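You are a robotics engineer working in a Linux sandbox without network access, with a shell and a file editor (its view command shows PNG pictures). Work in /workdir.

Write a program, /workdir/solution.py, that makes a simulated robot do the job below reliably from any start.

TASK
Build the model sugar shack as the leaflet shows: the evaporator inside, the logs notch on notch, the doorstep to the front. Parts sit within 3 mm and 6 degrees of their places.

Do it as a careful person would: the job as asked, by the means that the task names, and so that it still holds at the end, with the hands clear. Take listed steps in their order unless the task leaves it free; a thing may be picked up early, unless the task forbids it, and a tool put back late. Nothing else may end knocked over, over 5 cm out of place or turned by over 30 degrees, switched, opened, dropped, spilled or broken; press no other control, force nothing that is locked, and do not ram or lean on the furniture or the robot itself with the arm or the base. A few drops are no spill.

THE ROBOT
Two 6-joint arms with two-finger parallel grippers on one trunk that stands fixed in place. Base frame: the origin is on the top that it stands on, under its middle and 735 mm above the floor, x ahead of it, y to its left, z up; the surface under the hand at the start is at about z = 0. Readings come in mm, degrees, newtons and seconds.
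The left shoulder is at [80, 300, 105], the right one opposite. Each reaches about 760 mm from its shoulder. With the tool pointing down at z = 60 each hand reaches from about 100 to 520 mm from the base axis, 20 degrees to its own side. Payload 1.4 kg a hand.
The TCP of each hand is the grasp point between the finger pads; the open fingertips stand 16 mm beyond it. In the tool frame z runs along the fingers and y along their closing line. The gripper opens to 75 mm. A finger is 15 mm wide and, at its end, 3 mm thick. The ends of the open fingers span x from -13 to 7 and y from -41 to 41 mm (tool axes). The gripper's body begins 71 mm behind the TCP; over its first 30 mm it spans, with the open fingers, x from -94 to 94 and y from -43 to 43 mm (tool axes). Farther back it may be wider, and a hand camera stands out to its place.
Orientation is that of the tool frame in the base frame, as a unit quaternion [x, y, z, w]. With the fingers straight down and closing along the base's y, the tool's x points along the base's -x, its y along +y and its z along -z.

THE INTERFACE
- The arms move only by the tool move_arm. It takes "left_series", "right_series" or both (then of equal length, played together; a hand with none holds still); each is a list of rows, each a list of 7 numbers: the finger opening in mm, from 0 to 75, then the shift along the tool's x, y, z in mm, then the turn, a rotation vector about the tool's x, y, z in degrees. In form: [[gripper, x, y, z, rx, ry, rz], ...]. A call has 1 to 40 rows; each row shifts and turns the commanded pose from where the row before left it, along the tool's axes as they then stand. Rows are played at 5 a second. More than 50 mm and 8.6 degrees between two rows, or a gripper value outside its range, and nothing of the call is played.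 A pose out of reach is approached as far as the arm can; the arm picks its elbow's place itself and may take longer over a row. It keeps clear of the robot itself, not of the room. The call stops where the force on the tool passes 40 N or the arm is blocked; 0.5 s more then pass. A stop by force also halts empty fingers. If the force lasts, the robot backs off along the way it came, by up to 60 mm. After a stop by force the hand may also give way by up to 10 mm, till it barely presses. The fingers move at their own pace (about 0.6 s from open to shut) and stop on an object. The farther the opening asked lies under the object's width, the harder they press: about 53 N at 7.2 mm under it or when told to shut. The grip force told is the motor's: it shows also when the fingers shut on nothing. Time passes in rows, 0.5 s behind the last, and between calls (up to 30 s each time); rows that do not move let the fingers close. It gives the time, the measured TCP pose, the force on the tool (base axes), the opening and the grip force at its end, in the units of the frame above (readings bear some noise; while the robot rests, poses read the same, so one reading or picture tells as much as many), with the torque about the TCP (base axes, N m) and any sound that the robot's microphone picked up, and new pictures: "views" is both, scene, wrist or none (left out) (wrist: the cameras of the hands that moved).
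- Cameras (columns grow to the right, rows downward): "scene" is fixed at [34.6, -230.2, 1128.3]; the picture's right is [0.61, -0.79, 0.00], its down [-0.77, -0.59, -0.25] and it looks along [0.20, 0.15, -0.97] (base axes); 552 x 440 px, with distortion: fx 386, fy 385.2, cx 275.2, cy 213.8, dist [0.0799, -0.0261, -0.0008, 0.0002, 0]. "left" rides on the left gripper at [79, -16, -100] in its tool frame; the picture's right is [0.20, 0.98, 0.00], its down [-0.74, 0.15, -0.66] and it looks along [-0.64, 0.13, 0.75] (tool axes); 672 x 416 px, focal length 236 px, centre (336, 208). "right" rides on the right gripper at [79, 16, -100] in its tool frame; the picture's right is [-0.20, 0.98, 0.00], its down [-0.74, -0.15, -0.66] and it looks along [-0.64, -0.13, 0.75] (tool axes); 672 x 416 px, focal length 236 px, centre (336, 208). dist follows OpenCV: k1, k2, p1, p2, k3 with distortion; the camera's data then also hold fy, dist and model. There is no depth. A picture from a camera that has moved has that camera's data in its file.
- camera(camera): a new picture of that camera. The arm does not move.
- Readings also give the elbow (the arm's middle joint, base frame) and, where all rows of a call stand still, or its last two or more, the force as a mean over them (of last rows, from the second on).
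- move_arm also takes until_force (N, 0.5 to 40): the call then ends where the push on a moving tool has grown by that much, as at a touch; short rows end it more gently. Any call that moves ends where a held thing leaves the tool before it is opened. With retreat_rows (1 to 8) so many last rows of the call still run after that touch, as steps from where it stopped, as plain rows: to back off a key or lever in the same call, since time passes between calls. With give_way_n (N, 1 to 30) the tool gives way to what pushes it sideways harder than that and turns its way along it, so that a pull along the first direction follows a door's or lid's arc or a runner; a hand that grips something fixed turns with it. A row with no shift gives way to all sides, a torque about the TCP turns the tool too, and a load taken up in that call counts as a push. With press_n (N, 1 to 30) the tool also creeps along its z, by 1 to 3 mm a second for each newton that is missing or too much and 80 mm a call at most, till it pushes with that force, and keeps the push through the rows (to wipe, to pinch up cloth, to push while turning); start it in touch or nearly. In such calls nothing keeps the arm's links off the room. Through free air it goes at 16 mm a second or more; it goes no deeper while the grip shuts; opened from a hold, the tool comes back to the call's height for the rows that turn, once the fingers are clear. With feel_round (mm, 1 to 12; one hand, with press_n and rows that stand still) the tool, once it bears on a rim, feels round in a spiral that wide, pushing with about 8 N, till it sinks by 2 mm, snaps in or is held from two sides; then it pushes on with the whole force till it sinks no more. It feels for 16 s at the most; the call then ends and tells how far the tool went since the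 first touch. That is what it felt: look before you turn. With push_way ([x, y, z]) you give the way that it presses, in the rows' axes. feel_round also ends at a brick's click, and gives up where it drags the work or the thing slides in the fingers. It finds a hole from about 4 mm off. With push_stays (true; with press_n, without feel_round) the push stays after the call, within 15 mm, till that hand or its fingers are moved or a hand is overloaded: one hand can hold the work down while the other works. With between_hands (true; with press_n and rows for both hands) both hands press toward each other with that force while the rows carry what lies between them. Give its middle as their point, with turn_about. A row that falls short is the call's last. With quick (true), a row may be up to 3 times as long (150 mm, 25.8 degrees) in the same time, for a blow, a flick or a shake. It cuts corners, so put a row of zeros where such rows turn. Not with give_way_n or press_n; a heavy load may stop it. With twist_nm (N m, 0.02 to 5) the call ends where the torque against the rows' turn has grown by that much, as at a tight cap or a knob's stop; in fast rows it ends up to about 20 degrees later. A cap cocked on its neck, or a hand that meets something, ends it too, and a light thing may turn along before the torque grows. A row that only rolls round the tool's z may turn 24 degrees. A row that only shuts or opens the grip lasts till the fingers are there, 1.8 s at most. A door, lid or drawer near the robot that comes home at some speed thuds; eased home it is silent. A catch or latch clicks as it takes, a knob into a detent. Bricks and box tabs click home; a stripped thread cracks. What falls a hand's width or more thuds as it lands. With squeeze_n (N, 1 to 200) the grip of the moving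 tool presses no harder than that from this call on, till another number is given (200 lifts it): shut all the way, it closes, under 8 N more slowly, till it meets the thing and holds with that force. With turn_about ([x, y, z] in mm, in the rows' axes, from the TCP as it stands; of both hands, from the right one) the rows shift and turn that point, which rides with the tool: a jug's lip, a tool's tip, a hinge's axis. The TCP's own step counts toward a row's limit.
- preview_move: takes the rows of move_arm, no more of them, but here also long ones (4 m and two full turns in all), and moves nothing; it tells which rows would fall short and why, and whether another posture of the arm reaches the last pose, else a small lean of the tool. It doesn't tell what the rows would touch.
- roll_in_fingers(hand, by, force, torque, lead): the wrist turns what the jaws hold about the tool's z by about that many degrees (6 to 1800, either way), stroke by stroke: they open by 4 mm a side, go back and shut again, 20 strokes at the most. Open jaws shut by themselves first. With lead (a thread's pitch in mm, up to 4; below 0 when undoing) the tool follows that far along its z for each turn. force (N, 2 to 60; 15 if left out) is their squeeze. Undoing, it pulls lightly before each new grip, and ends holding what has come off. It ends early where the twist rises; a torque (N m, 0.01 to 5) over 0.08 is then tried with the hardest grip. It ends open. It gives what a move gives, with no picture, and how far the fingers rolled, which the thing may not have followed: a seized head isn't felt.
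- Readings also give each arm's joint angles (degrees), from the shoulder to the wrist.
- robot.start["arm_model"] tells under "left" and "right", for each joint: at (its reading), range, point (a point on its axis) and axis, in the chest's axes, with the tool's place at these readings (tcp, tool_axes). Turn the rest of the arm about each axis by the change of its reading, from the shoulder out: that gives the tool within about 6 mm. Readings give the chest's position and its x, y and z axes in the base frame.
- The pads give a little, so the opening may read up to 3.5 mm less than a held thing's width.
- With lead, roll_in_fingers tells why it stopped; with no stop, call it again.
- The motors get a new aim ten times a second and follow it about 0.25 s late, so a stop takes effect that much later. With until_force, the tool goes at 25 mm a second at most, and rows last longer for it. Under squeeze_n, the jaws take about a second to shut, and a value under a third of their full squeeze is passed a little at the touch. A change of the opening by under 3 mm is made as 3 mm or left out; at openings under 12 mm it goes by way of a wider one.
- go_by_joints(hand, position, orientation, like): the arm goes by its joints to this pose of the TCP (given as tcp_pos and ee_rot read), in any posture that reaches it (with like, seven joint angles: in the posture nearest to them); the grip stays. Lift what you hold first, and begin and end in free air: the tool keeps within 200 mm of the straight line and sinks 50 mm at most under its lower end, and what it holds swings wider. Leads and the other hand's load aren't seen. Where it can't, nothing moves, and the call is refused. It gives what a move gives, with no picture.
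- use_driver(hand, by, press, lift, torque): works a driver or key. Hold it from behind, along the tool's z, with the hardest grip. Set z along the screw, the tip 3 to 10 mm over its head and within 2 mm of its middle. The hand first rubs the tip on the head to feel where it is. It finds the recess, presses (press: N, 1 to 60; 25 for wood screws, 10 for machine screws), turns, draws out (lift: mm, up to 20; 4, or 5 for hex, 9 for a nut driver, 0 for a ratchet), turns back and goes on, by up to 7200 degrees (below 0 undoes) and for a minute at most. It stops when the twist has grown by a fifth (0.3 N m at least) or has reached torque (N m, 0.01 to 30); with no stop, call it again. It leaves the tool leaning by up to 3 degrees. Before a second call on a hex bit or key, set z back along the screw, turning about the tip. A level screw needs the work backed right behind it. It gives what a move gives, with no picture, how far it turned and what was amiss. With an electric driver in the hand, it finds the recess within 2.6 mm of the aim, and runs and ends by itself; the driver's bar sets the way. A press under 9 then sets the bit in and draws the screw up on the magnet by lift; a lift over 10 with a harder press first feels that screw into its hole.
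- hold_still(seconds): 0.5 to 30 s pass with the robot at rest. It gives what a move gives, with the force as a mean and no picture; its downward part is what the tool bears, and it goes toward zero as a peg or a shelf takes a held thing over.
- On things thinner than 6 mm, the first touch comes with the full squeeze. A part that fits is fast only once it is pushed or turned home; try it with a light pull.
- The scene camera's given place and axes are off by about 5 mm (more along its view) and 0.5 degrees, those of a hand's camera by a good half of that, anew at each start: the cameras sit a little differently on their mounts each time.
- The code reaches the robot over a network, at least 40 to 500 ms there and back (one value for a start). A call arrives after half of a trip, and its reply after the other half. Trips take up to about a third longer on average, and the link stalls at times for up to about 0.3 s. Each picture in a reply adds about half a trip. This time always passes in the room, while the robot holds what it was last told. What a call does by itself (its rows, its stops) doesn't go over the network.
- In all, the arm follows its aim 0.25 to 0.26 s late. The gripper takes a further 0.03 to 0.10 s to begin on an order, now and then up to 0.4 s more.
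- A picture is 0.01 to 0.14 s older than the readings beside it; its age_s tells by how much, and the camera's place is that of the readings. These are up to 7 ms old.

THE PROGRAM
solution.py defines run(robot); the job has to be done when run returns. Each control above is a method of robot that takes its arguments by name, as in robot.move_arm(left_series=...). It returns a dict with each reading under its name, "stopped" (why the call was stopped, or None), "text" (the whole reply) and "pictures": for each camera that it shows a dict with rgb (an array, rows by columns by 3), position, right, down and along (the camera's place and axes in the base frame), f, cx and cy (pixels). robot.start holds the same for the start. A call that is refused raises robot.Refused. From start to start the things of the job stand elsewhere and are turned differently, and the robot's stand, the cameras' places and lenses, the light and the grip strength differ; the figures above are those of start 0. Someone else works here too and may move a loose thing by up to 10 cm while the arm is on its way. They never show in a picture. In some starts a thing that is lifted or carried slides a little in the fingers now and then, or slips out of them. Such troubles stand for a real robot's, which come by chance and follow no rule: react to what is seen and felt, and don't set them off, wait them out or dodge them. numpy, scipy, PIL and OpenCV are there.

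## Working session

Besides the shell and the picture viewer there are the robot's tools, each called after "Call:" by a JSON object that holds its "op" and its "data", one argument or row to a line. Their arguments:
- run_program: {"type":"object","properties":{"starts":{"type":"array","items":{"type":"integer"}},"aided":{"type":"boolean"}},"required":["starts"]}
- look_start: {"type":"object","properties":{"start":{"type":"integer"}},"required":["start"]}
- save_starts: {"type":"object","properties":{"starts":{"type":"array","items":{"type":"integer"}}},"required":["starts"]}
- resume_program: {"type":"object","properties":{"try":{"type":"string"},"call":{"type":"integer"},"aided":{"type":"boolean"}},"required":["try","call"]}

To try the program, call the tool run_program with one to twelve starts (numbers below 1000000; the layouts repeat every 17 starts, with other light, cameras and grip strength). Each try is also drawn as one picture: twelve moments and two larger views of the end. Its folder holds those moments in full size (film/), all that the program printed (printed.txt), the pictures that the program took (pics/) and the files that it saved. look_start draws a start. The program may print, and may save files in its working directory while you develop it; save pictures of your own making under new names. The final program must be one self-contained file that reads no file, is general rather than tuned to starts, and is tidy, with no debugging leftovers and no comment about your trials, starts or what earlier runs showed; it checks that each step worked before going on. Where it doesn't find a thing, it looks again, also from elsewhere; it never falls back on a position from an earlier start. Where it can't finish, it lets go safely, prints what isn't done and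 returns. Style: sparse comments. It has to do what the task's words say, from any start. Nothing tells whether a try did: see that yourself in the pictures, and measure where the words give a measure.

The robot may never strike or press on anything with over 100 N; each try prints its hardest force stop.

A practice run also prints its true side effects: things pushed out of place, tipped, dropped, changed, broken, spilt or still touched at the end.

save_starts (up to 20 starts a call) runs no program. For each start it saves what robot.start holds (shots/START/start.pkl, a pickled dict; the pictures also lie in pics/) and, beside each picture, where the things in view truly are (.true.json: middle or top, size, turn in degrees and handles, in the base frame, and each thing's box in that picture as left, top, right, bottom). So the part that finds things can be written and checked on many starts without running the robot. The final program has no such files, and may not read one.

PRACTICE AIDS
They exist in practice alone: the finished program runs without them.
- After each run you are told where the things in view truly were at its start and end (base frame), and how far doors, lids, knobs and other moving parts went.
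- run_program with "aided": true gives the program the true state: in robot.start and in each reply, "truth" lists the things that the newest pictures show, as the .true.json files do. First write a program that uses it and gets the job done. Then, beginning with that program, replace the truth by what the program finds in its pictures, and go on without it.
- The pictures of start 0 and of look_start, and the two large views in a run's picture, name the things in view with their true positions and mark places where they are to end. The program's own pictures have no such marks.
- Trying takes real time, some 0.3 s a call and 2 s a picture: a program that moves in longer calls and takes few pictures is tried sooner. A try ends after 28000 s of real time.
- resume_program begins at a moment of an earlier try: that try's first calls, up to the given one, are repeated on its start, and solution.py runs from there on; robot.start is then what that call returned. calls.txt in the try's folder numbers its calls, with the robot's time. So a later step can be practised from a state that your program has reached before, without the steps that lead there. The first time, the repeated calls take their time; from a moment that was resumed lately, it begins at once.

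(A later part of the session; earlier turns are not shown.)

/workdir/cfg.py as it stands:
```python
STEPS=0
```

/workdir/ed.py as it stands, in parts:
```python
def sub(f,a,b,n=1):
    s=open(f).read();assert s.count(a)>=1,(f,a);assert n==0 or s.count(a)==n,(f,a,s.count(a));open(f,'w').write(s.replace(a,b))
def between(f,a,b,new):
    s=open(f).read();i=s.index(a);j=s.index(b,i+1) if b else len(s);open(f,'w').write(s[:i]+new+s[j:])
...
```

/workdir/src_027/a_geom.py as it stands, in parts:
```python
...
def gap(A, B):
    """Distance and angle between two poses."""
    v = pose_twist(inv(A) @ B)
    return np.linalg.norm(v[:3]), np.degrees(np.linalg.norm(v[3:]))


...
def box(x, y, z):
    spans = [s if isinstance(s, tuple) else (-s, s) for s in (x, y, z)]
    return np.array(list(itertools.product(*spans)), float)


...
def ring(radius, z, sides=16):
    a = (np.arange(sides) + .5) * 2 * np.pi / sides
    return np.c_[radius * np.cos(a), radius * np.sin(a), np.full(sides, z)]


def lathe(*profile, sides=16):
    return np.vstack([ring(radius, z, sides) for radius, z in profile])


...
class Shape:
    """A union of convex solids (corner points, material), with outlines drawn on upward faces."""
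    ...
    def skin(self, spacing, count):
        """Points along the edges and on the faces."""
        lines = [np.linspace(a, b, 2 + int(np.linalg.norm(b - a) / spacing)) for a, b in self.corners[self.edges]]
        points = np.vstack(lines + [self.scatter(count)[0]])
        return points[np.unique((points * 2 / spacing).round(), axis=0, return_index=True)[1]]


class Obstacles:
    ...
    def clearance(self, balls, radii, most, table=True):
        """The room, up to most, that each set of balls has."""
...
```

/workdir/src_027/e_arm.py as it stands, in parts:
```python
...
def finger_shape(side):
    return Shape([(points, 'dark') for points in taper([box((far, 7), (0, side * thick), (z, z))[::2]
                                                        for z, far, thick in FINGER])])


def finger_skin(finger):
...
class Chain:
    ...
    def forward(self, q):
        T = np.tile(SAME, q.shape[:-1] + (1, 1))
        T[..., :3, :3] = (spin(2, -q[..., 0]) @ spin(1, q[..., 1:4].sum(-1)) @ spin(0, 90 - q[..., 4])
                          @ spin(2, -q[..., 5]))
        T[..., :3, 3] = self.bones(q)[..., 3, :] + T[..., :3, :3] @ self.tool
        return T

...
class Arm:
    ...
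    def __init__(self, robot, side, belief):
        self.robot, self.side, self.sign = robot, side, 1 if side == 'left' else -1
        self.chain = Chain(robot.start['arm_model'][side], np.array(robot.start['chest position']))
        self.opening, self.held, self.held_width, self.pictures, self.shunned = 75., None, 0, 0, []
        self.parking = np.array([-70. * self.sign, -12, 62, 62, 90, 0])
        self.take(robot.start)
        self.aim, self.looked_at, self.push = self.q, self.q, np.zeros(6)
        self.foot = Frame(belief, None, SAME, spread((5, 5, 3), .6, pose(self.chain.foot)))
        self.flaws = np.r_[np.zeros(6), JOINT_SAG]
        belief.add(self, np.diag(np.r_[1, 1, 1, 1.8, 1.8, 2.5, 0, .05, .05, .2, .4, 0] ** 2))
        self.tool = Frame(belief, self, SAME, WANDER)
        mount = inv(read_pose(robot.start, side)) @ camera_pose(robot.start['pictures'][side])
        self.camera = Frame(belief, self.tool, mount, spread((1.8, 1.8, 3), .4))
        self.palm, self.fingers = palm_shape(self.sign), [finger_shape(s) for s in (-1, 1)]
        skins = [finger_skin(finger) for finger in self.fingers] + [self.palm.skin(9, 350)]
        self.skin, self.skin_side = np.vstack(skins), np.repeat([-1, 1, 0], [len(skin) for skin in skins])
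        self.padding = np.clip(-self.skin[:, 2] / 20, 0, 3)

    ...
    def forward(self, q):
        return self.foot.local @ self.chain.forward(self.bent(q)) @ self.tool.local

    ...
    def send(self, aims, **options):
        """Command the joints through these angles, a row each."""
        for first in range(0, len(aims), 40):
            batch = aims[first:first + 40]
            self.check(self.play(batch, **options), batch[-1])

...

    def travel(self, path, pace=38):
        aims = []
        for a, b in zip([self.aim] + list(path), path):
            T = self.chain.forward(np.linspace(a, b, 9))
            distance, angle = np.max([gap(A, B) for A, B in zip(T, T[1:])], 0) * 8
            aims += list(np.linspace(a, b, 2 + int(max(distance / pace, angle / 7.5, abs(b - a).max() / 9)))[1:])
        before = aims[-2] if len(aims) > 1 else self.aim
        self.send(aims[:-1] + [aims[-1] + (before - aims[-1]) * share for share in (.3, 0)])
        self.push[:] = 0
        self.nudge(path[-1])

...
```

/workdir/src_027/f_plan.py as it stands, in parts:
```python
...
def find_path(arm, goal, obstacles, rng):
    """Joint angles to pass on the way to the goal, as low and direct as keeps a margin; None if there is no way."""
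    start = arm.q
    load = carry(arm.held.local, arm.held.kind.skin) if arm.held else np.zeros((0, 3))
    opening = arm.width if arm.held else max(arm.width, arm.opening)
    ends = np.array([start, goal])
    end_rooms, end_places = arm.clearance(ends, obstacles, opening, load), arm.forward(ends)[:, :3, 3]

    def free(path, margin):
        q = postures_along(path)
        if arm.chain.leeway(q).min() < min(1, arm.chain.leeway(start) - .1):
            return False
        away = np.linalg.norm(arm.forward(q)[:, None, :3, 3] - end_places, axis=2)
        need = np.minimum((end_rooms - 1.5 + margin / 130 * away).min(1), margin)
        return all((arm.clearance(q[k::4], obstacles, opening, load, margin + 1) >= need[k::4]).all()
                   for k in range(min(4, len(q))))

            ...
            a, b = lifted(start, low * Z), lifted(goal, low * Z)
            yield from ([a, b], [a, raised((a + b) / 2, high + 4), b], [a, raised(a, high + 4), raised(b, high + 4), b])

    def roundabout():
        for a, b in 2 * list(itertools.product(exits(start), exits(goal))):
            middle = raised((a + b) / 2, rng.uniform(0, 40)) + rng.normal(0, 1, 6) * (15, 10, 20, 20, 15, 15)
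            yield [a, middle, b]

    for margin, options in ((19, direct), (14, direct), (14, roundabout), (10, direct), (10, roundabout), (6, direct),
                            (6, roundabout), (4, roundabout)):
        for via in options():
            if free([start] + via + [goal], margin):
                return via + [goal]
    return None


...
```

View /tmp/m.png

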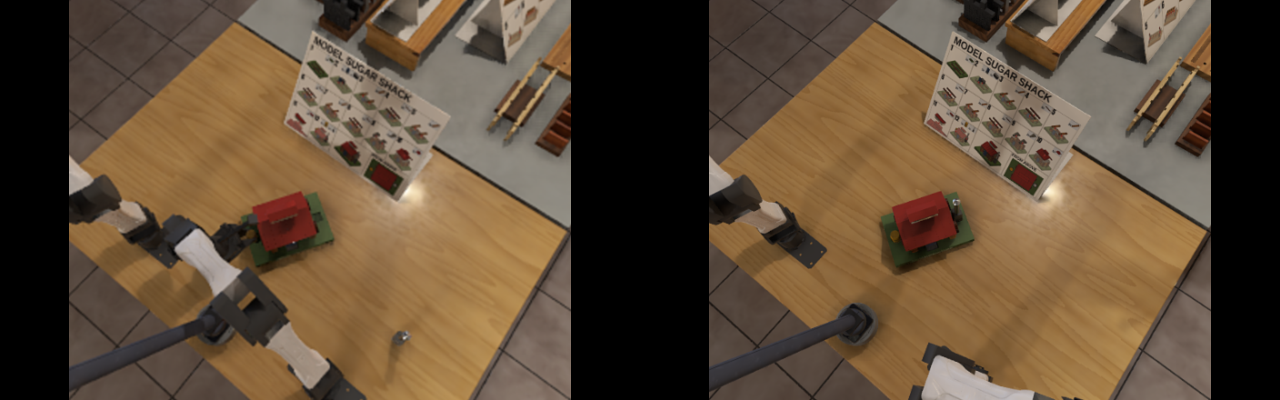

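```bash
cd /workdir; cat src/c1_vision.py
```

```text
COLOUR_LOW, COLOUR_STEP, COLOUR_BINS = np.array([-1.3, -1.7, -2.6]), np.array([.03, .05, .15]), np.array([100, 70, 28])
LIKELY, SURE = .8, .92  # shares of a thing's edges that the picture bears out
GREYS = np.isin(MATERIALS, ['grey', 'dark', 'white', 'steel'])
ALIKE = np.eye(len(GREYS), dtype=bool) | np.outer(GREYS, GREYS)


def colour_table():
    """Log densities of every colour bin for each material; the last stands for mirrors and what is unknown."""
    colours = COLOUR_LOW + (np.indices(COLOUR_BINS).reshape(3, -1).T + .5) * COLOUR_STEP
    density = np.zeros((len(colours), len(COLOURS)))
    for i, material in enumerate(COLOURS):
        for share, *blob in COLOURS[material]:
            ab, al, bl = blob[6:]
            covariance = np.array([[1, ab, al], [ab, 1, bl], [al, bl, 1]]) * np.outer(blob[3:6], blob[3:6]) * 1.5
            d = colours - blob[:3]
            square = (d @ np.linalg.inv(covariance) * d).sum(1)
            density[:, i] += share * (1 + square / 9) ** -6 / np.sqrt(np.linalg.det(covariance))
    return np.float32(np.log(np.c_[density, .8 * density[:, 0] + .2 * density.mean(1)] + .3))


COLOUR_TABLE = colour_table()
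WOOD = np.float32(COLOUR_TABLE[:, 0] > np.maximum(COLOUR_TABLE[:, 1:-1].max(1), 1))


def colour_features(rgb):
    red, green, blue = np.moveaxis(np.log(rgb + 6), -1, 0)
    return np.stack([red - green, green - blue, green], -1)


# ---------------------------------------------------------------- pictures

def camera_pose(picture):
    axes = np.array([picture['right'], picture['down'], picture['along']], float).T
    return pose(picture['position'], Rotation.from_matrix(axes).as_matrix())


class View:
    """A picture with its optics. Poses handed to it are in the camera's frame."""

    def __init__(self, picture, camera, table_colour=(.3, .55, 4.7)):
        self.camera, self.rgb = camera, np.asarray(picture['rgb'], np.float32)
        self.height, self.width = self.rgb.shape[:2]
        self.focal = np.array([picture['f'], picture.get('fy', picture['f'])], float)
        self.centre = np.array([picture['cx'], picture['cy']], float) - .5
        if picture.get('dist') is not None:
            K = np.array([[self.focal[0], 0, self.centre[0]], [0, self.focal[1], self.centre[1]], [0, 0, 1]])
            self.rgb = cv2.undistort(self.rgb, K, np.array(picture['dist'], float))
        features = colour_features(cv2.GaussianBlur(self.rgb, (0, 0), .7))
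        self.table_colour = self.wood_colour(features, table_colour)
        bins = np.clip((features - self.table_colour - COLOUR_LOW) / COLOUR_STEP, 0, COLOUR_BINS - 1).astype(np.int32)
        self.colour = np.ravel_multi_index(np.moveaxis(bins, -1, 0), COLOUR_BINS)
        self.wood = WOOD[self.colour]

    def wood_colour(self, features, before):
        """The table's colour, against which all others are taken."""
        pixels = self.grid(6)
        seen = features[pixels[:, 1], pixels[:, 0]][over_table(self.on_level(pixels, 0))]
        wood = seen[(seen[:, 0] > .03) & (seen[:, 0] < .6) & (seen[:, 1] > .22) & (seen[:, 1] > .9 * seen[:, 0])]
        return np.median(wood, 0) if len(wood) > 250 else np.array(before)

    def grid(self, step):
        return np.mgrid[step // 2:self.height:step, step // 2:self.width:step].reshape(2, -1)[::-1].T

    def project(self, points):
        return points[..., :2] * (1 / np.maximum(points[..., 2:], 1)) * self.focal + self.centre

    def rays(self, pixels):
        return np.c_[(pixels - self.centre) / self.focal, np.ones(len(pixels))]

    def on_level(self, pixels, height):
        camera = self.camera.placed()
        rays = self.rays(pixels) @ camera[:3, :3].T
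        return camera[:3, 3] + rays * (height - camera[2, 3]) / np.minimum(rays[:, 2:], -1e-6)

    def inside(self, pixels, margin=0):
        u, v = pixels[..., 0], pixels[..., 1]
        return (u >= margin) & (v >= margin) & (u <= self.width - 1 - margin) & (v <= self.height - 1 - margin)

    def at(self, image, pixels):
        u, v = (np.clip(pixels[..., i] + .5, 0, n - 1).astype(int) for i, n in enumerate((self.width, self.height)))
        return image[v, u]

    def odds(self, pixels, material, other=-1):
        """Log odds that the pixels show the material rather than the other."""
        colour = self.at(self.colour, pixels)
        return np.clip(COLOUR_TABLE[colour, material] - COLOUR_TABLE[colour, other], -2, 2)

    def covered(self, bodies):
        """The picture's part that the bodies cover."""
        mask = np.zeros((self.height, self.width), np.uint8)
        for shape, T in bodies:
            for points, _ in shape.solids:
                points = carry(T, points)
                front, back = points[points[:, 2] > 8], points[points[:, 2] <= 8]
                if len(front):
                    cut = front[:, None] + (back - front[:, None]) * (front[:, None, 2:] - 8) / (
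                        front[:, None, 2:] - back[:, 2:])
                    outline = np.int32(np.rint(self.project(np.vstack([front, cut.reshape(-1, 3)]))))
                    cv2.fillConvexPoly(mask, cv2.convexHull(outline), 1)
        return mask

    def bounds(self, shape, T):
        corners = carry(T, shape.corners)
        if corners[:, 2].min() < 5:
            return np.array([[0, 0], [self.width, self.height]]) - 1e4 * (corners[:, 2].max() < 5)
        outline = self.project(corners)
        return np.array([outline.min(0), outline.max(0)])

    def near(self, bodies, others, margin=30):
        """Those of the others that may overlap the bodies in the picture."""
        own = np.vstack([self.bounds(*body) for body in bodies])
        low, high = own.min(0) - margin, own.max(0) + margin
        return [other for other in others for a, b in [self.bounds(*other)] if ((a < high) & (b > low)).all()]

    def cast(self, bodies, pixels):
        """Depth, body, material and normal seen at the pixels."""
        rays = self.rays(pixels)
        depth, body = np.full(len(rays), np.inf), np.full(len(rays), -1)
        material, normal = np.full(len(rays), -1), np.zeros((len(rays), 3))
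        for i, (shape, T) in enumerate(bodies):
            low, high = self.bounds(shape, T)
            near = np.flatnonzero(((pixels >= low) & (pixels <= high)).all(1))
            if len(near):
                t, face = shape.cast(-T[:3, 3] @ T[:3, :3], rays[near] @ T[:3, :3])
                closer = t < depth[near]
                near, face = near[closer], face[closer]
                depth[near], body[near] = t[closer], i
                material[near], normal[near] = shape.face_material[face], shape.planes[face, :3] @ T[:3, :3].T
        return depth, body, material, normal

    def appearance(self, kinds, hiders):
        """Pixels that parts (kind, pose) should show, their share of the whole, and the mean odds of the colours."""
        points = np.vstack([carry(T, kind.surface[0]) for kind, T in kinds])
        normals = np.vstack([kind.surface[1] @ T[:3, :3].T for kind, T in kinds])
        materials = np.concatenate([kind.surface[2] for kind, _ in kinds])
        area = np.maximum(-(points * normals).sum(1), 0) * self.focal.prod() / np.maximum(points[:, 2], 40) ** 3
        pixels = self.project(points)
        shown = np.flatnonzero((area > 0) & (points[:, 2] > 10) & self.inside(pixels))
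        if not len(shown):
            return 0, 0, 0
        depth, body = self.cast([(kind.shape, T) for kind, T in kinds] + hiders, pixels[shown])[:2]
        bare = depth > points[shown, 2] - 1
        area[shown[~bare & (body < len(kinds))]] = 0
        shown = shown[bare]
        seen = area[shown].sum() + 1e-9
        return seen, seen / (area.sum() + 1e-9), area[shown] @ self.odds(pixels[shown], materials[shown]) / seen

    def edge_points(self, bodies, hiders, spacing):
        """Points on the bodies' visible edges, with their outward normals and the materials on both sides."""
        found = []
        for i, (shape, T) in enumerate(bodies):
            ends = carry(T, shape.corners)[shape.edges]
            facing = (shape.sides @ T[:3, :3].T * ends[:, :1]).sum(2) < 0
            use = (facing[:, 0] != facing[:, 1]) | (facing[:, 0] & shape.sharp)
            use = np.flatnonzero(use & (ends[:, :, 2].min(1) > 10))
            run = np.diff(self.project(ends[use]), axis=1)[:, 0]
            length = np.linalg.norm(run, axis=1) + 1e-9
            count = np.where(length > 1.5, np.clip(np.round(length / spacing), 1, 150), 0).astype(int)
            k = np.repeat(np.arange(len(use)), count)
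            share = (np.arange(len(k)) - (np.cumsum(count) - count)[k] + .5) / count[k]
            a, b = ends[use[k], 0], ends[use[k], 1]
            share = share * a[:, 2] / (share * a[:, 2] + (1 - share) * b[:, 2])
            found.append(np.c_[a + (b - a) * share[:, None], (run / length[:, None])[k, ::-1] * (1, -1),
                               np.minimum(length / np.maximum(count, 1) / spacing, 1)[k], shape.drawn[use[k]],
                               np.full(len(k), i)])
        found = np.vstack(found)
        found = found[self.inside(self.project(found[:, :3]), 3)]
        points, normals, drawn = found[:, :3], found[:, 3:5], found[:, 6] > 0
        pixels = self.project(points)
        seen = self.cast(bodies + hiders, np.vstack([pixels - .4 * normals, pixels + .4 * normals]))
        depth, body, material, normal = (np.stack(np.split(a, 2)) for a in seen)
        miss = np.abs(depth - points[:, 2])
        grazing = np.clip(abs((normal * points).sum(2)) / points[:, 2] * 5, .12, 1)
        own = (body == found[:, 7]) & (miss * grazing < 1 + .02 * points[:, 2])
        flip = own[1] & (~own[0] | (miss[1] < miss[0]))
        normals = np.where(flip[:, None], -normals, normals)
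        inner, outer = np.where(flip, material[::-1], material)
        beyond = np.where(flip, depth[0], depth[1]) - points[:, 2]
        differs = (inner != outer) | ((normal[0] * normal[1]).sum(1) < .72) | (beyond > 2 + .02 * points[:, 2])
        keep = own.any(0) & (differs | drawn) & (beyond > -1 - .02 * points[:, 2])
        return dict(points=points[keep], pixels=pixels[keep], normals=normals[keep], weight=found[keep, 5],
                    inner=inner[keep], outer=outer[keep])

    def edge_scores(self, edges, reach):
        """How much each place along the edge points' normals looks like that edge, in half-pixel steps."""
        steps = np.arange(-reach - 4, reach + 4.1, .5)
        grid = edges['pixels'][:, None] + edges['normals'][:, None] * steps[:, None]
        along = edges['normals'][:, None, ::-1] * (1.2, -1.2)
        colour = sum(cv2.remap(self.rgb, np.float32(grid + k * along), None, cv2.INTER_LINEAR,
                               borderMode=cv2.BORDER_REPLICATE) for k in (-1, 0, 1)) / 3
        contrast = np.linalg.norm(colour[:, 10:-6] - colour[:, 6:-10], axis=2)
        strength = contrast / (contrast + 6 + .12 * colour[:, 8:-8].mean(2))
        total = np.cumsum(self.odds(grid, edges['inner'][:, None], edges['outer'][:, None]), axis=1)
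        drop = ((total[:, 7:-9] - total[:, 1:-15]) - (total[:, 14:-2] - total[:, 8:-8])) / 6 / 3.5
        least = np.where((edges['outer'] < 0) & ~over_table(self.on_level(edges['pixels'], 0)), .35, .02)[:, None]
        agreement = np.where(ALIKE[edges['inner'], edges['outer']][:, None], .45, np.clip(.15 + drop, least, 1))
        return strength * agreement * self.inside(grid[:, 8:-8], 1), contrast

    def fit(self, bodies, start, prior, hiders, spacing=4):
        """Move bodies, given relative to a frame, as one onto their edges in the picture.

        The prior is the covariance of the frame's error along its own axes."""
        frame, stiffness = start, np.linalg.inv(prior)
        for stage, width in enumerate((0, 0, 2.2, 1.3, .8)):
            edges = self.edge_points([(shape, frame @ T) for shape, T in bodies], hiders, spacing)
            if len(edges['points']) < 8:
                return None
            p, n, weight = edges['points'], edges['normals'] * self.focal, edges['weight']
            pull = np.c_[n, -(n * p[:, :2]).sum(1) / p[:, 2]] / p[:, 2:] @ frame[:3, :3]
            J = np.c_[pull, np.cross(carry(inv(frame), p), pull)]
            moved = pose_twist(inv(start) @ frame)
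            if not width:
                wander = np.percentile(np.sqrt(((J @ prior) * J).sum(1)), 80)
                reach = int(np.clip(2.5 * wander, 4, 8 if stage else 45))
                scores = self.edge_scores(edges, reach)[0] * weight[:, None]
                frame = frame @ twist_pose(best_shift(scores, J, moved, stiffness, reach))
                continue
            reach = int(2.5 * width + 1.5)
            scores, contrast = self.edge_scores(edges, reach)
            steps = np.arange(-reach, reach + .1, .5)
            peak = (contrast[:, 1:-1] >= contrast[:, :-2]) & (contrast[:, 1:-1] >= contrast[:, 2:])
            k = 1 + (scores[:, 1:-1] * peak * np.exp(-.5 * (steps[1:-1] / (1.5 * width)) ** 2)).argmax(1)
            rows = np.arange(len(k))
            a, b, c = (contrast[rows, k + i] for i in (-1, 0, 1))
            offset = steps[k] + np.clip(.25 * (c - a) / np.maximum(2 * b - a - c, 1e-6), -.25, .25)
            quality = scores[rows, k] * peak[rows, k - 1]
            shift = np.zeros(6)
            for _ in range(4):
                close = np.clip(1 - ((offset - J @ shift) / (2.5 * width)) ** 2, 0, 1) ** 2
                trusted = J.T * weight * quality * close
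                shift = np.linalg.solve(trusted @ J + stiffness, trusted @ offset - stiffness @ moved)
            frame = frame @ twist_pose(shift)
        matched = (np.abs(offset - J @ shift) < 1.2) & (quality > .08)
        return Fit(frame=frame, information=trusted @ J, pull=trusted @ (offset - J @ shift), edges=edges,
                   matched=matched, count=weight.sum(), match=weight @ matched / weight.sum(),
                   score=weight @ (quality * close) / weight.sum())

    def match(self, parts, T, prior, hiders):
        """Fit parts (kind, pose relative to T) to the picture; None if they are hardly in view."""
        hiders = self.near([(kind.shape, T @ local) for kind, local in parts], hiders, 80)
        area, share, _ = self.appearance([(kind, T @ local) for kind, local in parts], hiders)
        if area < 60 or share < .2 and area < 1500:
            return None
        spacing = np.clip(area ** .5 / 25, 2.5, 6)
        fit = self.fit([(kind.shape, local) for kind, local in parts], T, prior, hiders, spacing)
        if fit is None or fit.count < 15:
            return None
        fit.area, fit.share, fit.colour = self.appearance([(kind, fit.frame @ local) for kind, local in parts], hiders)
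        fit.match *= np.clip(.7 + .3 * fit.colour, 0, 1)
        fit.merit = fit.count * (fit.match - .7)
        return fit

    def roll_odds(self, kind, T, hiders):
        """Log odds of each roll of a log, from its outline at the notches. The side toward its shadow counts less."""
        level = T @ turn(X, -roll_of(self.camera.placed() @ T))
        eye, odds = inv(level)[:3, 3], np.zeros(len(ROLLS))
        hidden = self.covered(self.near([(kind.shape, T)], hiders))
        across = np.cross(X, eye) / np.hypot(*eye[1:])
        stations = np.array([(-3, -2, -.5, .5, 2, 3), (-18, -16, -14, 14, 16, 18)])[..., None, None]
        for x, side in itertools.product((-kind.notch, kind.notch), (across, -across)):
            pixels = self.project(carry(level, (x + stations) * X + np.arange(1.25, 14, .5)[:, None] * side))
            wood = np.clip(self.odds(pixels, kind.surface[2][0], 0).mean(1) / 3 + .5, 0, 1)
            neck, body = 1 + wood.sum(1) / 2
            if self.inside(pixels, 2).all() and not self.at(hidden, pixels).any() and abs(body - 9.3) < 1.5:
                doubt = (.25 + .25 * np.linalg.norm(eye - x * X) / self.focal[0]) * (1 + 5 * max(-side[2], 0) ** 2)
                off = (body - neck - notch_outline(eye, x)) / (doubt + 5 * wood[:, -4:].mean())
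                odds -= 1.5 * np.log1p(off ** 2 / 3)
        return odds

    def guesses(self, kind, rest, free, rng):
        """Poses at which the free pixels show this kind's colours with bare table in front, best first."""
        points, normals, materials = kind.surface
        rest = shifted(rest, -carry(rest, points).mean(0) * (1, 1, 0))
        points, normals = carry(rest, points), normals @ rest[:3, :3].T
        telling = (normals[:, 2] > -.5 * np.linalg.norm(normals, axis=1)) & (materials != MATERIALS.index('any'))
        use = rng.permutation(np.flatnonzero(telling & (points[:, 2] < 110)))[:110]
        points, normals, materials = points[use], np.float32(normals[use]), materials[use]
        size, top, camera = kind.shape.size, points[:, 2].max(), self.camera.placed()
        border, outward = footprint(carry(rest, kind.shape.corners), 6 + size / 60)

        def merit(guess):
            T = np.tile(SAME, (len(guess), 1, 1))
            T[:, :3, :3], T[:, :2, 3] = spin(2, guess[:, 2]), guess[:, :2]
            T = np.float32(inv(camera) @ T)
            eye = -np.einsum('gk,gkj->gj', T[:, :3, 3], T[:, :3, :3])
            area = np.maximum(eye @ normals.T - (points * normals).sum(1), 0)
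            pixels = self.project(carry(T, points))
            seen = area * self.inside(pixels) * self.at(free, pixels)
            own = (seen * self.odds(pixels, materials)).sum(1) / (.7 * area + .3 * seen + 1e-9).sum(1)
            pixels = self.project(carry(T, border))
            shown = (eye @ outward.T > -6 * camera[2, 3] / top) * self.inside(pixels) * self.at(free, pixels)
            bare = (shown * self.at(self.wood, pixels)).sum(1) / (shown.sum(1) + 1)
            return own * bare ** 2

        pixels = self.grid(2)
        odds = np.max([self.odds(pixels, m) for m in np.unique(materials)], 0) * self.at(free, pixels)
        radius = size * self.focal[0] / camera[2, 3] / 2
        blobs = cv2.GaussianBlur(np.maximum(odds, 0).reshape((self.height // 2, -1)), (0, 0), 1 + radius / 16).ravel()
        places = self.on_level(pixels, rng.choice(points[:, 2], (len(pixels), 1)))[:, :2]
        chance = np.maximum(blobs - .25, 0) * self.at(cv2.blur(self.wood, (int(2 * radius) + 9,) * 2), pixels) ** 2
        near = np.linalg.norm(places - camera[:2, 3], axis=1) < 2 * camera[2, 3]
        chance = np.float64(chance) * in_reach(places) * near
        if np.count_nonzero(chance) < 6:
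            return
        guess = np.c_[places[rng.choice(len(chance), 2500, p=chance / chance.sum())], rng.uniform(*kind.yaws, 2500)]
        guess[:, :2] += rng.normal(0, size / 30, (len(guess), 2))
        merits = merit(guess)
        for _ in range(kind.count + 3):
            keep = np.argsort(-merits)[:300]
            guess, merits = guess[keep], np.minimum(merits[keep], merit(guess[keep]))
            first = best = guess[merits.argmax()]
            if merits.max() < .1:
                return
            for width in (1, .6, .35, .2):
                tries = best + np.r_[np.zeros((1, 3)), rng.normal(0, width, (120, 3))] * (size / 12, size / 12, 14)
                scores = merit(tries)
                best = tries[scores.argmax()]
            if scores.max() > .25:
                yield pose((*best[:2], 0)) @ turn(Z, best[2]) @ rest
            for place in (first, best):
                merits[np.linalg.norm(guess[:, :2] - place[:2], axis=1) < size / 8] = 0


def footprint(corners, margin):
    """Points on the table round a lying shape, and their outward directions."""
    foot = corners[corners[:, 2] < 14, :2]
    foot = foot[ConvexHull(foot).vertices]
    sides = np.roll(foot, -1, 0) - foot
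    length = np.linalg.norm(sides, axis=1)
    along = np.linspace(0, length.sum(), 28, endpoint=False)
    k = np.searchsorted(np.cumsum(length), along)
    points = np.r_[foot[k] + sides[k] * (1 - (np.cumsum(length)[k] - along) / length[k])[:, None], foot]
    outward = (sides / length[:, None])[:, ::-1] * (1, -1)
    outward = np.r_[outward[k], np.roll(outward, 1, 0)]
    return np.c_[points + margin * outward, np.zeros(len(points))], np.c_[outward, np.zeros(len(points))]


def over_table(places):
    return (places[..., 0] > -40) & (places[..., 0] < 680) & (abs(places[..., 1]) < 680)


def in_reach(places):
    return (places[..., 0] > -90) & (np.hypot(places[..., 0] - 60, abs(places[..., 1]) - 300) < 740)


def best_shift(scores, J, moved, stiffness, reach):
    """Search the pose shift under which most edge points land on edges, narrowing a cloud of guesses."""
    rng, mean = np.random.default_rng(0), np.zeros(6)
    cloud = np.linalg.inv(stiffness + (J.T @ J) / len(J) / reach ** 2 * 2)
    pick = np.arange(0, len(J), 1 + len(J) // 160)
    scores, J = np.float32(scores[pick]), J[pick]
    for _ in range(7 if reach > 8 else 3):
        blur = max(1, round(1.2 * np.sqrt(((J @ cloud) * J).sum(1).mean())))
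        smooth = cv2.blur(cv2.dilate(scores, np.ones((1, blur))), (blur | 1, 1))
        smooth[:, [0, -1]] = smooth.mean(1, keepdims=True)
        guesses = mean + rng.standard_normal((600, 6)) @ np.linalg.cholesky(cloud).T
        k = np.clip(np.rint(2 * (guesses @ J.T + reach)), 0, scores.shape[1] - 1).astype(int)
        total = guesses + moved
        merit = smooth[np.arange(len(J)), k].mean(1) - .003 * ((total @ stiffness) * total).sum(1)
        best = guesses[np.argsort(-merit)[:30]]
        mean, cloud = best.mean(0), np.cov(best.T) + .12 * cloud
    return mean
```

```bash
cd /workdir; cat plantest.py mocktest.py ed.py; cat spy.py | head -150; cat x_dev.py
```

```text
import os;os.environ['OMP_NUM_THREADS']='1';os.environ['OPENBLAS_NUM_THREADS']='1'
from replay import *
from multiprocessing import Pool
def setup(i):
    B=Builder(Fake(geo.load(i)));S=B.scene;L=pickle.load(open(f'shots/{i}/things.pkl','rb'))
    for k in KINDS:
        for n,T,e in sorted([l for l in L if l[0]==k.name],key=lambda l:-l[2])[:k.count]:
            t=Thing(S.belief,k);t.lay(T,1,1);t.evidence=5;S.things.append(t)
    S.start_work();return B
def f(i):
    B=setup(i);out=[];t0=time.time()
    for st in B.steps:
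        Zone.dared=0
        for tries in range(5):
            t1=time.time()
            try: g=B.plan(st)
            except Trouble: out.append('%s-XXX(%.0fs)'%(st.kind.name[:2],time.time()-t1));continue
            if g.cost>2.2 or g.spot is not None or st.kind is CHIMNEY: out.append('%s%s%.1f%s%s%s(%.0fs)'%(st.kind.name[:2],g.arm.side[0].upper(),g.cost,'~%d'%round((g.span-g.width)/.6) if g.span>g.width else '','' if g.spot is None else '*',' w%d z%d t%d'%(g.width,g.grasp[2,3],np.degrees(np.arccos(-g.grasp[2,2]))) if st.kind is CHIMNEY else '',time.time()-t1))
            if g.spot is None: g.thing.parent,g.thing.local=B.base,st.seat;break
            g.thing.lay(g.spot,1,1);st.thing=g.thing
        else: break
    print('%2d'%i,' '.join(out),'%.0fs'%(time.time()-t0),flush=True)
if __name__=='__main__':
    with Pool(2) as p: p.map(f,[int(a) for a in sys.argv[1:]] or range(17),1)
import os,sys;os.environ['OMP_NUM_THREADS']='1';os.environ['OPENBLAS_NUM_THREADS']='1'
import mock,lib,pickle,numpy as np,cv2
from multiprocessing import Pool
def f(i):
    g={};exec(compile(open('/workdir/solution.py').read(),'/workdir/solution.py','exec'),g)
    R=mock.Mock(i);L=pickle.load(open(f'/workdir/shots/{i}/things.pkl','rb'));os.makedirs(f'/tmp/mock{i}',exist_ok=True);os.chdir(f'/tmp/mock{i}')
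    Scene=g['Scene'];rgb=np.zeros((8,8,3))
    def observe(s,picture,camera,kinds=(),focus=()):
        if not s.things:
            for k in g['KINDS']:
                for n,T,e in sorted([l for l in L if l[0]==k.name],key=lambda l:-l[2])[:k.count] or [(0,lib.pose((560,-110,0))@lib.turn(lib.Z,-90),0)]:
                    t=g['Thing'](s.belief,k);t.lay(T,1,1);t.evidence=5;s.things.append(t)
        v=g['Fit'](rgb=rgb,camera=camera)
        for t in s.things: t.seen_in=v
        return v
    Scene.observe=observe;Scene.calibrate=lambda *a:None;Scene.follow_held=lambda *a:None;Scene.check_seat=lambda *a:True;Scene.match=lambda *a:None
    take=g['Builder'].take
    def t(s,gr,*a): R.block=gr.width-1;return take(s,gr,*a)
    g['Builder'].take=t
    exec(open('/workdir/spy.py').read().replace("exec(open('/workdir/cfg.py').read(),cfg)","0"),g);g['spy_run'](R);os.chdir('/workdir')
    T=open(f'/tmp/mock{i}/trace.txt').read().split('\n')
    print(i,[l for l in T if 'TROUBLE' in l or 'END' in l],[l.split()[1] for l in T if 'PLAN' in l and 'spot None' not in l],'max plan cpu',max(float(l.split()[-1]) for l in T if 'PLAN' in l),flush=True)
if __name__=='__main__':
    with Pool(2) as p: p.map(f,[int(a) for a in sys.argv[1:]] or range(17),1)
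def sub(f,a,b,n=1):
    s=open(f).read();assert s.count(a)>=1,(f,a);assert n==0 or s.count(a)==n,(f,a,s.count(a));open(f,'w').write(s.replace(a,b))
def between(f,a,b,new):
    s=open(f).read();i=s.index(a);j=s.index(b,i+1) if b else len(s);open(f,'w').write(s[:i]+new+s[j:])
GEO,B,V,K,A,P,G,H=['/workdir/src/%s.py'%n for n in 'a_geom b_parts c1_vision d_belief e_arm f_plan g_scene h_job'.split()]
import pickle,time,traceback,os,copy
np.set_printoptions(precision=2,suppress=True,linewidth=220)
LOG=open('trace.txt','w');B=None
def say(*a): print(*a,file=LOG,flush=True)
def now(): return max(a.reply['time_s'] for a in B.arms)
def tw(T): v=pose_twist(T);return np.r_[v[:3],np.degrees(v[3:])]
def wrap(cls,name,before=None,after=None):
    f=getattr(cls,name)
    def g(s,*a,**k):
        c=before(s,*a,**k) if before else None
        r=f(s,*a,**k)
        if after: after(c,r,s,*a,**k)
        return r
    setattr(cls,name,g)
def world_err(A,T): return np.r_[A[:3,3]-T[:3,3],np.degrees(Rotation.from_matrix(A[:3,:3]@T[:3,:3].T).as_rotvec())]
wrap(Arm,'nudge',lambda s,g:(s.q,s.aim),lambda c,r,s,g:say('   nudge z%.1f'%s.forward(g)[2,3],'err',world_err(s.tool.placed(),s.forward(g)),'dq',s.q-g,'lag',s.aim-s.q))
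wrap(Arm,'travel',None,lambda c,r,s,p,*a:say('  travel',s.side,'t%.0f'%now(),len(p),'to',s.tool.placed()[:3,3].round(),'q',s.q.round(),'err',world_err(s.tool.placed(),s.forward(p[-1]))[:3]))
wrap(Arm,'grip',None,lambda c,r,s,o:say('  grip',o,'->',s.width,s.reply[s.side+'_grasp_force']))
_m=View.match
def m(s,parts,T,prior,hiders):
    f=_m(s,parts,T,prior,hiders)
    if f: f.kind=parts[0][0];f.thing=None;f.start=T;s.__dict__.setdefault('fits',[]).append(f)
    return f
View.match=m
def learned(c,r,s,view,thing,fit): fit.thing=thing
wrap(Scene,'learn',None,learned)
def save_view(view,tag):
    s=1.5;im=cv2.resize(view.rgb[:,:,::-1].astype(np.uint8),None,fx=s,fy=s,interpolation=cv2.INTER_CUBIC)
    for f in view.__dict__.get('fits',[]):
        if f.thing or getattr(f,'show',0):
            for p,m in zip(f.edges['pixels'],f.matched): cv2.circle(im,tuple(np.int32(((p+.5)*s-.5)*16)),12,((255,255,0) if f.thing else (0,255,255)) if m else (255,0,255),-1,cv2.LINE_AA,4)
    os.makedirs('ov',exist_ok=True);cv2.imwrite('ov/%s.jpg'%tag,im[::-1,::-1],[1,90])
N=[0];ODD=set()
def looked(c,view,s,arm,*a,**k):
    N[0]+=1;save_view(view,'%03d'%N[0])
    say('  look #%d'%N[0],arm.side,'call',CALLS[0],'shift',world_err(arm.tool.placed(),c[0]),' '.join('%s%.2f'%(f.kind.name[:3],f.match) for f in view.__dict__.get('fits',[]) if f.thing),'+',[t.kind.name for t in s.scene.things if t not in c[1]],'-',[t.kind.name for t in c[1] if t not in s.scene.things],'?',[t.kind.name for t in s.scene.things if t.doubted])
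    if cfg.get('DROPS'):
        for t in s.scene.things:
            if t not in c[1]: say('       new',t.kind.name,t.placed()[:3,3].round(),'up',t.placed()[2,:3].round(2),'perched' if t.perched else '')
        for x in arm.reply.get('truth') or []:
            if x.get('tilt') not in (0,180,None) and (k:=(x['name'],*np.round(np.array(x['centre'])/4))) not in ODD: ODD.add(k);say('       odd truth',x['name'],x['centre'],x['yaw'],x['tilt'])
    for t in s.scene.all_of(BASE):
        if t in c[2] and t.seen_in is view: say('       base shift rel tool',world_err(c[0]@inv(arm.tool.placed())@t.placed(),c[2][t]))
wrap(Builder,'look',lambda s,arm,*a,**k:(arm.tool.placed(),list(s.scene.things),{t:t.placed() for t in s.scene.things}),looked)
def held(c,r,s,view,arm):
    L=view.__dict__.get('fits',[])[c[0]:]
    for f in L:
        f.show=1;d=pose_twist(inv(c[2])@f.frame) if c[2] is not None else np.zeros(6)
        say('       held fit m%.2f n%d px%.2f'%(f.match,f.count,np.sqrt(d@f.information@d/f.count/f.score)),'tool-axes shift',world_err(arm.camera.local@f.frame,arm.camera.local@f.start),'belief shift',world_err(arm.held.local,c[1]) if arm.held else None)
wrap(Scene,'follow_held',lambda s,view,arm:(len(view.__dict__.get('fits',[])),arm.held.local,arm.held.in_hand),held)
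def truth(view,held=None):
    arm=next((a for a in B.arms if a.camera is view.camera),None);T=arm and arm.reply.get('truth')
    if not T: return
    T=[t for v in T.values() for t in v] if isinstance(T,dict) else T
    for t in T:
        if t['name']=='model base': TB[:]=[t]
    if not TB: return
    b=B.base.placed();yaw=np.degrees(np.arctan2(b[1,0],b[0,0]));y=TB[0]['yaw'];y+=180*round((yaw-y)/180)
    F=pose((*TB[0]['centre'][:2],0))@turn(Z,y);out=[]
    for i,st in enumerate(B.steps):
        if st.thing and (st.thing is held if held else st.thing.parent is B.base):
            c=st.kind.shape.corners;c=carry(st.seat,(c.min(0)+c.max(0))/2)[0]
            D=[(carry(inv(F),t['centre'])[0]-c,t) for t in T if st.kind.name in t['name']]
            D=[d for d in D if np.linalg.norm(d[0])<8.5]
            if D: d,t=min(D,key=lambda d:np.linalg.norm(d[0]));TR[i]=d;out.append('%d:%s'%(i,','.join('%.0f'%(v+0.) for v in d.round()+0.))+('/t%s'%t['tilt'] if t.get('tilt') not in (0,180,None) else ''))
    say('  held truth' if held else '  TRUTH base',TB[0]['centre'][:2],y,' '.join(out))
TB=[];TR={}
def checked(c,r,s,view,thing,*a):
    for f in view.__dict__.get('fits',[])[c:]: f.show=1;say('  CHECK',r,'m%.2f s%.3f n%d share %.1f'%(f.match,f.score,f.count,f.share),world_err(inv(thing.parent.seen_from(view.camera)[0])@f.frame,thing.seat))
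    say('  SEATS',' '.join('%d:%s'%(i,','.join('%.1f'%v for v in world_err(st.thing.local,st.thing.seat)[:3])) for i,st in enumerate(B.steps) if st.thing and st.thing.parent is B.base and i>=max(k for k,q in enumerate(B.steps) if q.thing is thing)-3))
    save_view(view,'%03d'%N[0])
    try: truth(view)
    except Exception: say(traceback.format_exc()[-300:].replace('Traceback','TB'),str([a.reply.get('truth') for a in B.arms])[:600])
wrap(Scene,'check_seat',lambda s,view,*a:len(view.__dict__.get('fits',[])),checked)
def planned(c,g,s,step):
    T=g.thing.placed()@g.pick;say(' PLAN',step.kind.name,g.arm.side,'cost %.1f'%g.cost,'at',g.thing.placed()[:3,3].round(),'grasp',g.grasp[:3,3].round(),'w',g.width,g.span,'tilt %.0f'%np.degrees(np.arccos(-T[2,2].clip(-1,1))),'spot',None if g.spot is None else g.spot[:3,3].round(),'cpu %.1f'%(time.process_time()-c))
wrap(Builder,'plan',lambda s,step:time.process_time(),planned)
wrap(Builder,'build',lambda s,step:say('STEP',s.steps.index(step),step.kind.name,'t%.0f'%now(),'call',CALLS[0]))
wrap(Builder,'put',lambda s,*a,**k:say(' PUT call',CALLS[0]))
def lowered(c,r,s,arm,tool,*a): LOW[:]=[tool];say('  felt %.1f'%arm.above(tool(0)),'err',world_err(arm.tool.placed(),tool(0)))
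LOW=[]
wrap(Builder,'lower',None,lowered)
def afresh(c,r,s,arm,focus):
    if LOW and arm.held and arm.above(LOW[0](0))<14 and c:
        h=arm.above(LOW[0](0));say('  LOWER',h<next(st.depth for st in s.steps if st.kind is arm.held.kind)/2,'err',np.r_[world_err(arm.tool.placed(),LOW[0](0))[:2],h],world_err(arm.tool.placed(),LOW[0](0))[2:])
        try: truth(Fit(camera=arm.camera),arm.held)
        except Exception: say(traceback.format_exc()[-300:].replace('Traceback','TB'))
    LOW[:]=[]
wrap(Builder,'look_afresh',lambda s,arm,focus:bool(LOW),afresh)
wrap(Builder,'put',lambda s,*a:LOW.clear())
wrap(Builder,'inspect',lambda s,t:(t.roll_unsure(),N[0]),lambda c,r,s,t:c[0] and say(' INSPECTED',t.kind.name,t.local[:2,3].round(),'roll %.0f'%roll_of(t.local),'looks',N[0]-c[1],'chances',(t.roll_chances()*100).round().astype(int).tolist(),'true',[(x['centre'],x['tilt']) for a in s.arms for x in a.reply.get('truth') or [] if np.linalg.norm(x['centre']-t.local[:3,3])<12]))
wrap(Builder,'search',lambda s,kinds,*a:say(' SEARCH',[k.name for k in kinds]),lambda c,r,s,*a:say(' searched; missing',[k.name for k in s.scene.missing()],'t%.0f'%now(),[(t.kind.name[:3],*t.placed()[:2,3].round().astype(int).tolist()) for t in s.scene.things]))
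_ti=Trouble.__init__
def ti(s,*a): say(' TROUBLE',*a,'call',CALLS[0]);_ti(s,*a)
Trouble.__init__=ti
CALLS=[0];cfg={}
class Count:
    def __init__(s,r): s.r=r;s.start=r.start;s.Refused=r.Refused
    def __getattr__(s,n):
        def f(**k):
            try: o=faked(s.r,n,k) if cfg.get('DROPS') else getattr(s.r,n)(**k)
            except s.Refused as e: say(' REFUSED',n,e);raise
            CALLS[0]+=1
            if CALLS[0]>cfg.get('CAP',1900): raise RuntimeError('too long')
            for l in o.get('text','').split('\n'):
                if 'out of reach' in l or 'sound' in l.lower(): say(' TEXT',l[:200])
            return o
        return f
def spy_run(robot):
    global B,cfg
    if type(robot).__name__!='Mock':
        from dev import Log
        robot=Log(robot)
    say('TRUTHFORMAT',str(robot.start.get('truth'))[:300])
    B=Builder(Count(robot));cfg={};exec(open('/workdir/cfg.py').read(),cfg)
    if cfg.get('DROPS'): exec(open('/workdir/drops.py').read(),globals());fake_setup(robot)
    if cfg.get('STEPS'): B.steps=B.steps[:cfg['STEPS']]
    try:
        if cfg.get('RESUME'): resume(B.robot,*cfg['RESUME'])
        else: B.run()
    except Exception: say(traceback.format_exc());print(traceback.format_exc()[-600:])
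    if TR: print('true offsets',' '.join('%d:%s'%(i,','.join('%.0f'%v for v in d.round()+0.)) for i,d in sorted(TR.items()) if np.linalg.norm(d)>2))
    say('END t%.0f'%now(),'calls',CALLS[0],'pics',N[0],'cpu %.0f'%time.process_time())
    print('t%.0f'%now(),'calls',CALLS[0],'pics',N[0])
import snap
def snapshot(s,picture,camera,kinds=(),focus=()):
    if B is None or picture['rgb'].shape[0]<50 or os.getcwd().startswith('/tmp/mock'): return
    os.makedirs('snap',exist_ok=True);keep=s.outlines;s.outlines={};R=[a.reply for a in s.arms]
    for a in s.arms: a.reply={k:v for k,v in a.reply.items() if k!='pictures'}
    pic={**picture,'rgb':cv2.imencode('.png',picture['rgb'])[1]}
    snap.dump(globals(),dict(B=B,picture=pic,camera=camera,kinds=list(kinds),focus=focus),'snap/%03d.pkl'%(N[0]+1));s.outlines=keep
    for a,r in zip(s.arms,R): a.reply=r
wrap(Scene,'observe',snapshot)

def resume(robot,run,n,last=20):
    global B
    s=snap.load(globals(),'/workdir/runs/%s/snap/%03d.pkl'%(run,n));B=s['B'];N[0]=n;S=B.scene
    B.robot=S.robot=robot
    S.under_way=True
    for a in B.arms: a.robot=robot;a.reply=robot.start
    for t in S.things:
        if not hasattr(t,'roll_odds'): t.roll_odds,t.disturbed=5.5*(ROLLS==0),False
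    for st,new in zip(B.steps,leaflet_steps()): st.__dict__.setdefault('stopovers',0);st.seat=new.seat
    s['picture']['rgb']=cv2.imdecode(s['picture']['rgb'],1);S.observe(s['picture'],s['camera'],s['kinds'],s['focus'])
    B.begin=lambda:None;search=B.search;S.start_work=lambda:(B.__dict__.pop('search'),B.__dict__.pop('begin'),S.__dict__.pop('start_work'));B.search=lambda *a:None
    complete=Builder.complete
    Builder.complete=lambda s,st:True if s.steps.index(st)>=last or st.thing and st.thing.parent is s.base and not done[0] else (done.__setitem__(0,1),complete(s,st))[1]
    done=[0];B.run()
_run=run
def run(robot):
    import sys;sys.path.insert(0,'/workdir')
    exec(open('/workdir/spy.py').read(),globals())
    spy_run(robot)
```

```bash
cd /workdir; cat lib.py | head -20; time python3 plantest.py > /tmp/plan_before.txt; sort -n /tmp/plan_before.txt
```

```text
import glob
for _f in sorted(glob.glob('/workdir/src/*.py')): exec(compile(open(_f).read(),_f,'exec'))
np.set_printoptions(precision=2,suppress=True,linewidth=200)
 0 chR0.2* w23 z47 t19(2s) chL2.1 w20 z137 t20(0s) 12s
 1 gaR1.7~20*(1s) gaR0.1*(1s) roR0.3*(0s) cuR0.0*(0s) chR1.2 w13 z83 t29(0s) 13s
 2 gaR0.0*(0s) gaR1.1*(1s) chR0.2* w23 z47 t19(3s) chL0.6 w23 z55 t19(0s) 15s
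 3 chR3.3 w20 z136 t40(0s) 9s
 4 baR0.2*(7s) baR0.0*(6s) baR0.0*(6s) chR1.9 w20 z137 t20(0s) 32s
 5 gaR3.0~14*(2s) baR0.0*(5s) chR1.0 w13 z83 t29(0s) 19s
 6 chR3.3 w20 z136 t40(1s) 10s
 7 roR0.1*(1s) chR1.5 w13 z83 t29(1s) 11s
 8 chR2.4 w20 z137 t20(2s) 11s
 9 shL0.3*(3s) baR3.0(3s) chR0.6 w23 z55 t19(0s) 15s
10 baR0.1*(6s) chR1.0 w13 z83 t29(0s) 17s
11 chR2.0 w13 z83 t19(0s) 11s
12 loL1.4*(10s) gaR1.6~20*(1s) chR1.0 w13 z83 t29(0s) 21s
13 shL0.2*(3s) shL0.2*(3s) shL0.2*(4s) gaR1.7~14*(1s) roR2.3(0s) chR0.6 w23 z55 t19(0s) 19s
14 chR2.1 w20 z137 t20(0s) 8s
15 cuR0.1*(0s) chR0.2* w23 z47 t19(2s) chL1.2 w13 z88 t29(0s) 11s
16 cuR1.8~8*(1s) chR1.7 w13 z88 t29(1s) 13s
real	2m10.676s
user	4m6.333s
sys	0m0.398s
```

```bash
cd /workdir; python3 - <<'E'
from ed import *
sub(A,"""    return Shape([(points, 'dark') for points in
                  (box((-92, 3), 48, (-84, -66)), lathe((33, -84), (33, -185), sides=8) - 44 * X,
                   box((66, 101), (0, -side * 32), (-125, -90)), stalk)])
""","""    body = np.vstack([box((-94, 3), 48, (-101, -66)), ring(33, -185, 8) - 44 * X])
    return Shape([(points, 'dark') for points in (body, box((66, 101), (0, -side * 32), (-125, -90)), stalk)])
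""")
sub(A,"self.palm.skin(9, 350)]","self.palm.skin(9, 420)]")
between(A,"    def travel(self, path, pace=38):","        self.push[:] = 0",'''    def travel(self, path):
        """Move through these joint angles, easing off at each so that no corner is cut."""
        aims = []
        for a, b in zip([self.aim] + list(path), path):
            T = self.chain.forward(np.linspace(a, b, 9))
            distance, angle = np.max([gap(A, B) for A, B in zip(T, T[1:])], 0) * 8
            shares = np.linspace(0, 1, 4 + int(max(distance / 28, angle / 5.3, abs(b - a).max() / 6.5)))[1:, None]
            aims += list(a + (b - a) * shares ** 2 * (3 - 2 * shares))
        self.send(aims)
''')
sub(P,"end_rooms, end_places = arm.clearance(ends, obstacles, opening, load), arm.forward(ends)[:, :3, 3]","end_rooms, end_poses = arm.clearance(ends, obstacles, opening, load), arm.forward(ends)")
sub(P,"""        away = np.linalg.norm(arm.forward(q)[:, None, :3, 3] - end_places, axis=2)
        need = np.minimum((end_rooms - 1.5 + margin / 130 * away).min(1), margin)
""","""        away = np.linalg.norm((arm.forward(q)[:, None] - end_poses) * (60, 60, 60, 1), axis=(2, 3))
        need = np.minimum((end_rooms - 1.5 + margin ** 2 / 1500 * away).min(1), margin)
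""")
sub(P,"""    for margin, options in ((19, direct), (14, direct), (14, roundabout), (10, direct), (10, roundabout), (6, direct),
                            (6, roundabout), (4, roundabout)):""","""    for margin, options in ((25, direct), (20, direct), (15, direct), (15, roundabout), (10, direct), (10, roundabout),
                            (6, direct), (6, roundabout), (4, roundabout)):""")
E
sed -n 1,190p src/a_geom.py | grep -n "def skin" -A22; time python3 plantest.py > /tmp/plan_after.txt; sort -n /tmp/plan_after.txt
```

```text
181:    def skin(self, spacing, count):
182-        """Points along the edges and on the faces."""
183-        lines = [np.linspace(a, b, 2 + int(np.linalg.norm(b - a) / spacing)) for a, b in self.corners[self.edges]]
184-        points = np.vstack(lines + [self.scatter(count)[0]])
185-        return points[np.unique((points * 2 / spacing).round(), axis=0, return_index=True)[1]]
186-
187-
188-class Obstacles:
189-    """The table and bodies (shape, pose) on it."""
190-
 0 chR0.2* w23 z47 t19(2s) chL2.1 w20 z137 t20(0s) 13s
 1 gaR1.7~20*(1s) gaR0.1*(1s) roR0.4*(1s) cuR0.0*(0s) chR1.2 w13 z83 t29(0s) 13s
 2 gaR0.0*(0s) gaR1.1*(1s) chR0.2* w23 z47 t19(3s) chL0.6 w23 z55 t19(0s) 16s
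 3 chR3.3 w20 z136 t40(0s) 10s
 4 baR0.2*(7s) baR0.0*(6s) baR0.0*(7s) chR1.9 w20 z137 t20(0s) 33s
 5 gaR5.0~20*(3s) baR0.0*(6s) chR1.0 w13 z83 t29(0s) 20s
 6 chR3.3 w20 z136 t40(1s) 11s
 7 roR0.1*(1s) chR1.5 w13 z83 t29(1s) 12s
 8 chR2.4 w20 z137 t20(2s) 12s
 9 shL0.3*(3s) baR3.0(3s) chR0.6 w23 z55 t19(0s) 15s
10 baR0.1*(6s) chR1.0 w13 z83 t29(0s) 17s
11 chR2.0 w13 z83 t19(0s) 10s
12 loL1.4*(10s) gaR1.6~20*(1s) chR1.0 w13 z83 t29(0s) 21s
13 shL0.2*(3s) shL0.2*(3s) shL0.2*(4s) gaR1.7~14*(1s) roR2.3(0s) chR0.6 w23 z55 t19(0s) 20s
14 chR2.1 w20 z137 t20(0s) 8s
15 cuR0.1*(0s) chR0.2* w23 z47 t19(2s) chL1.2 w13 z88 t29(1s) 12s
16 cuR1.8~8*(1s) chR1.7 w13 z88 t29(1s) 14s
real	2m16.548s
user	4m13.190s
sys	0m0.388s
```

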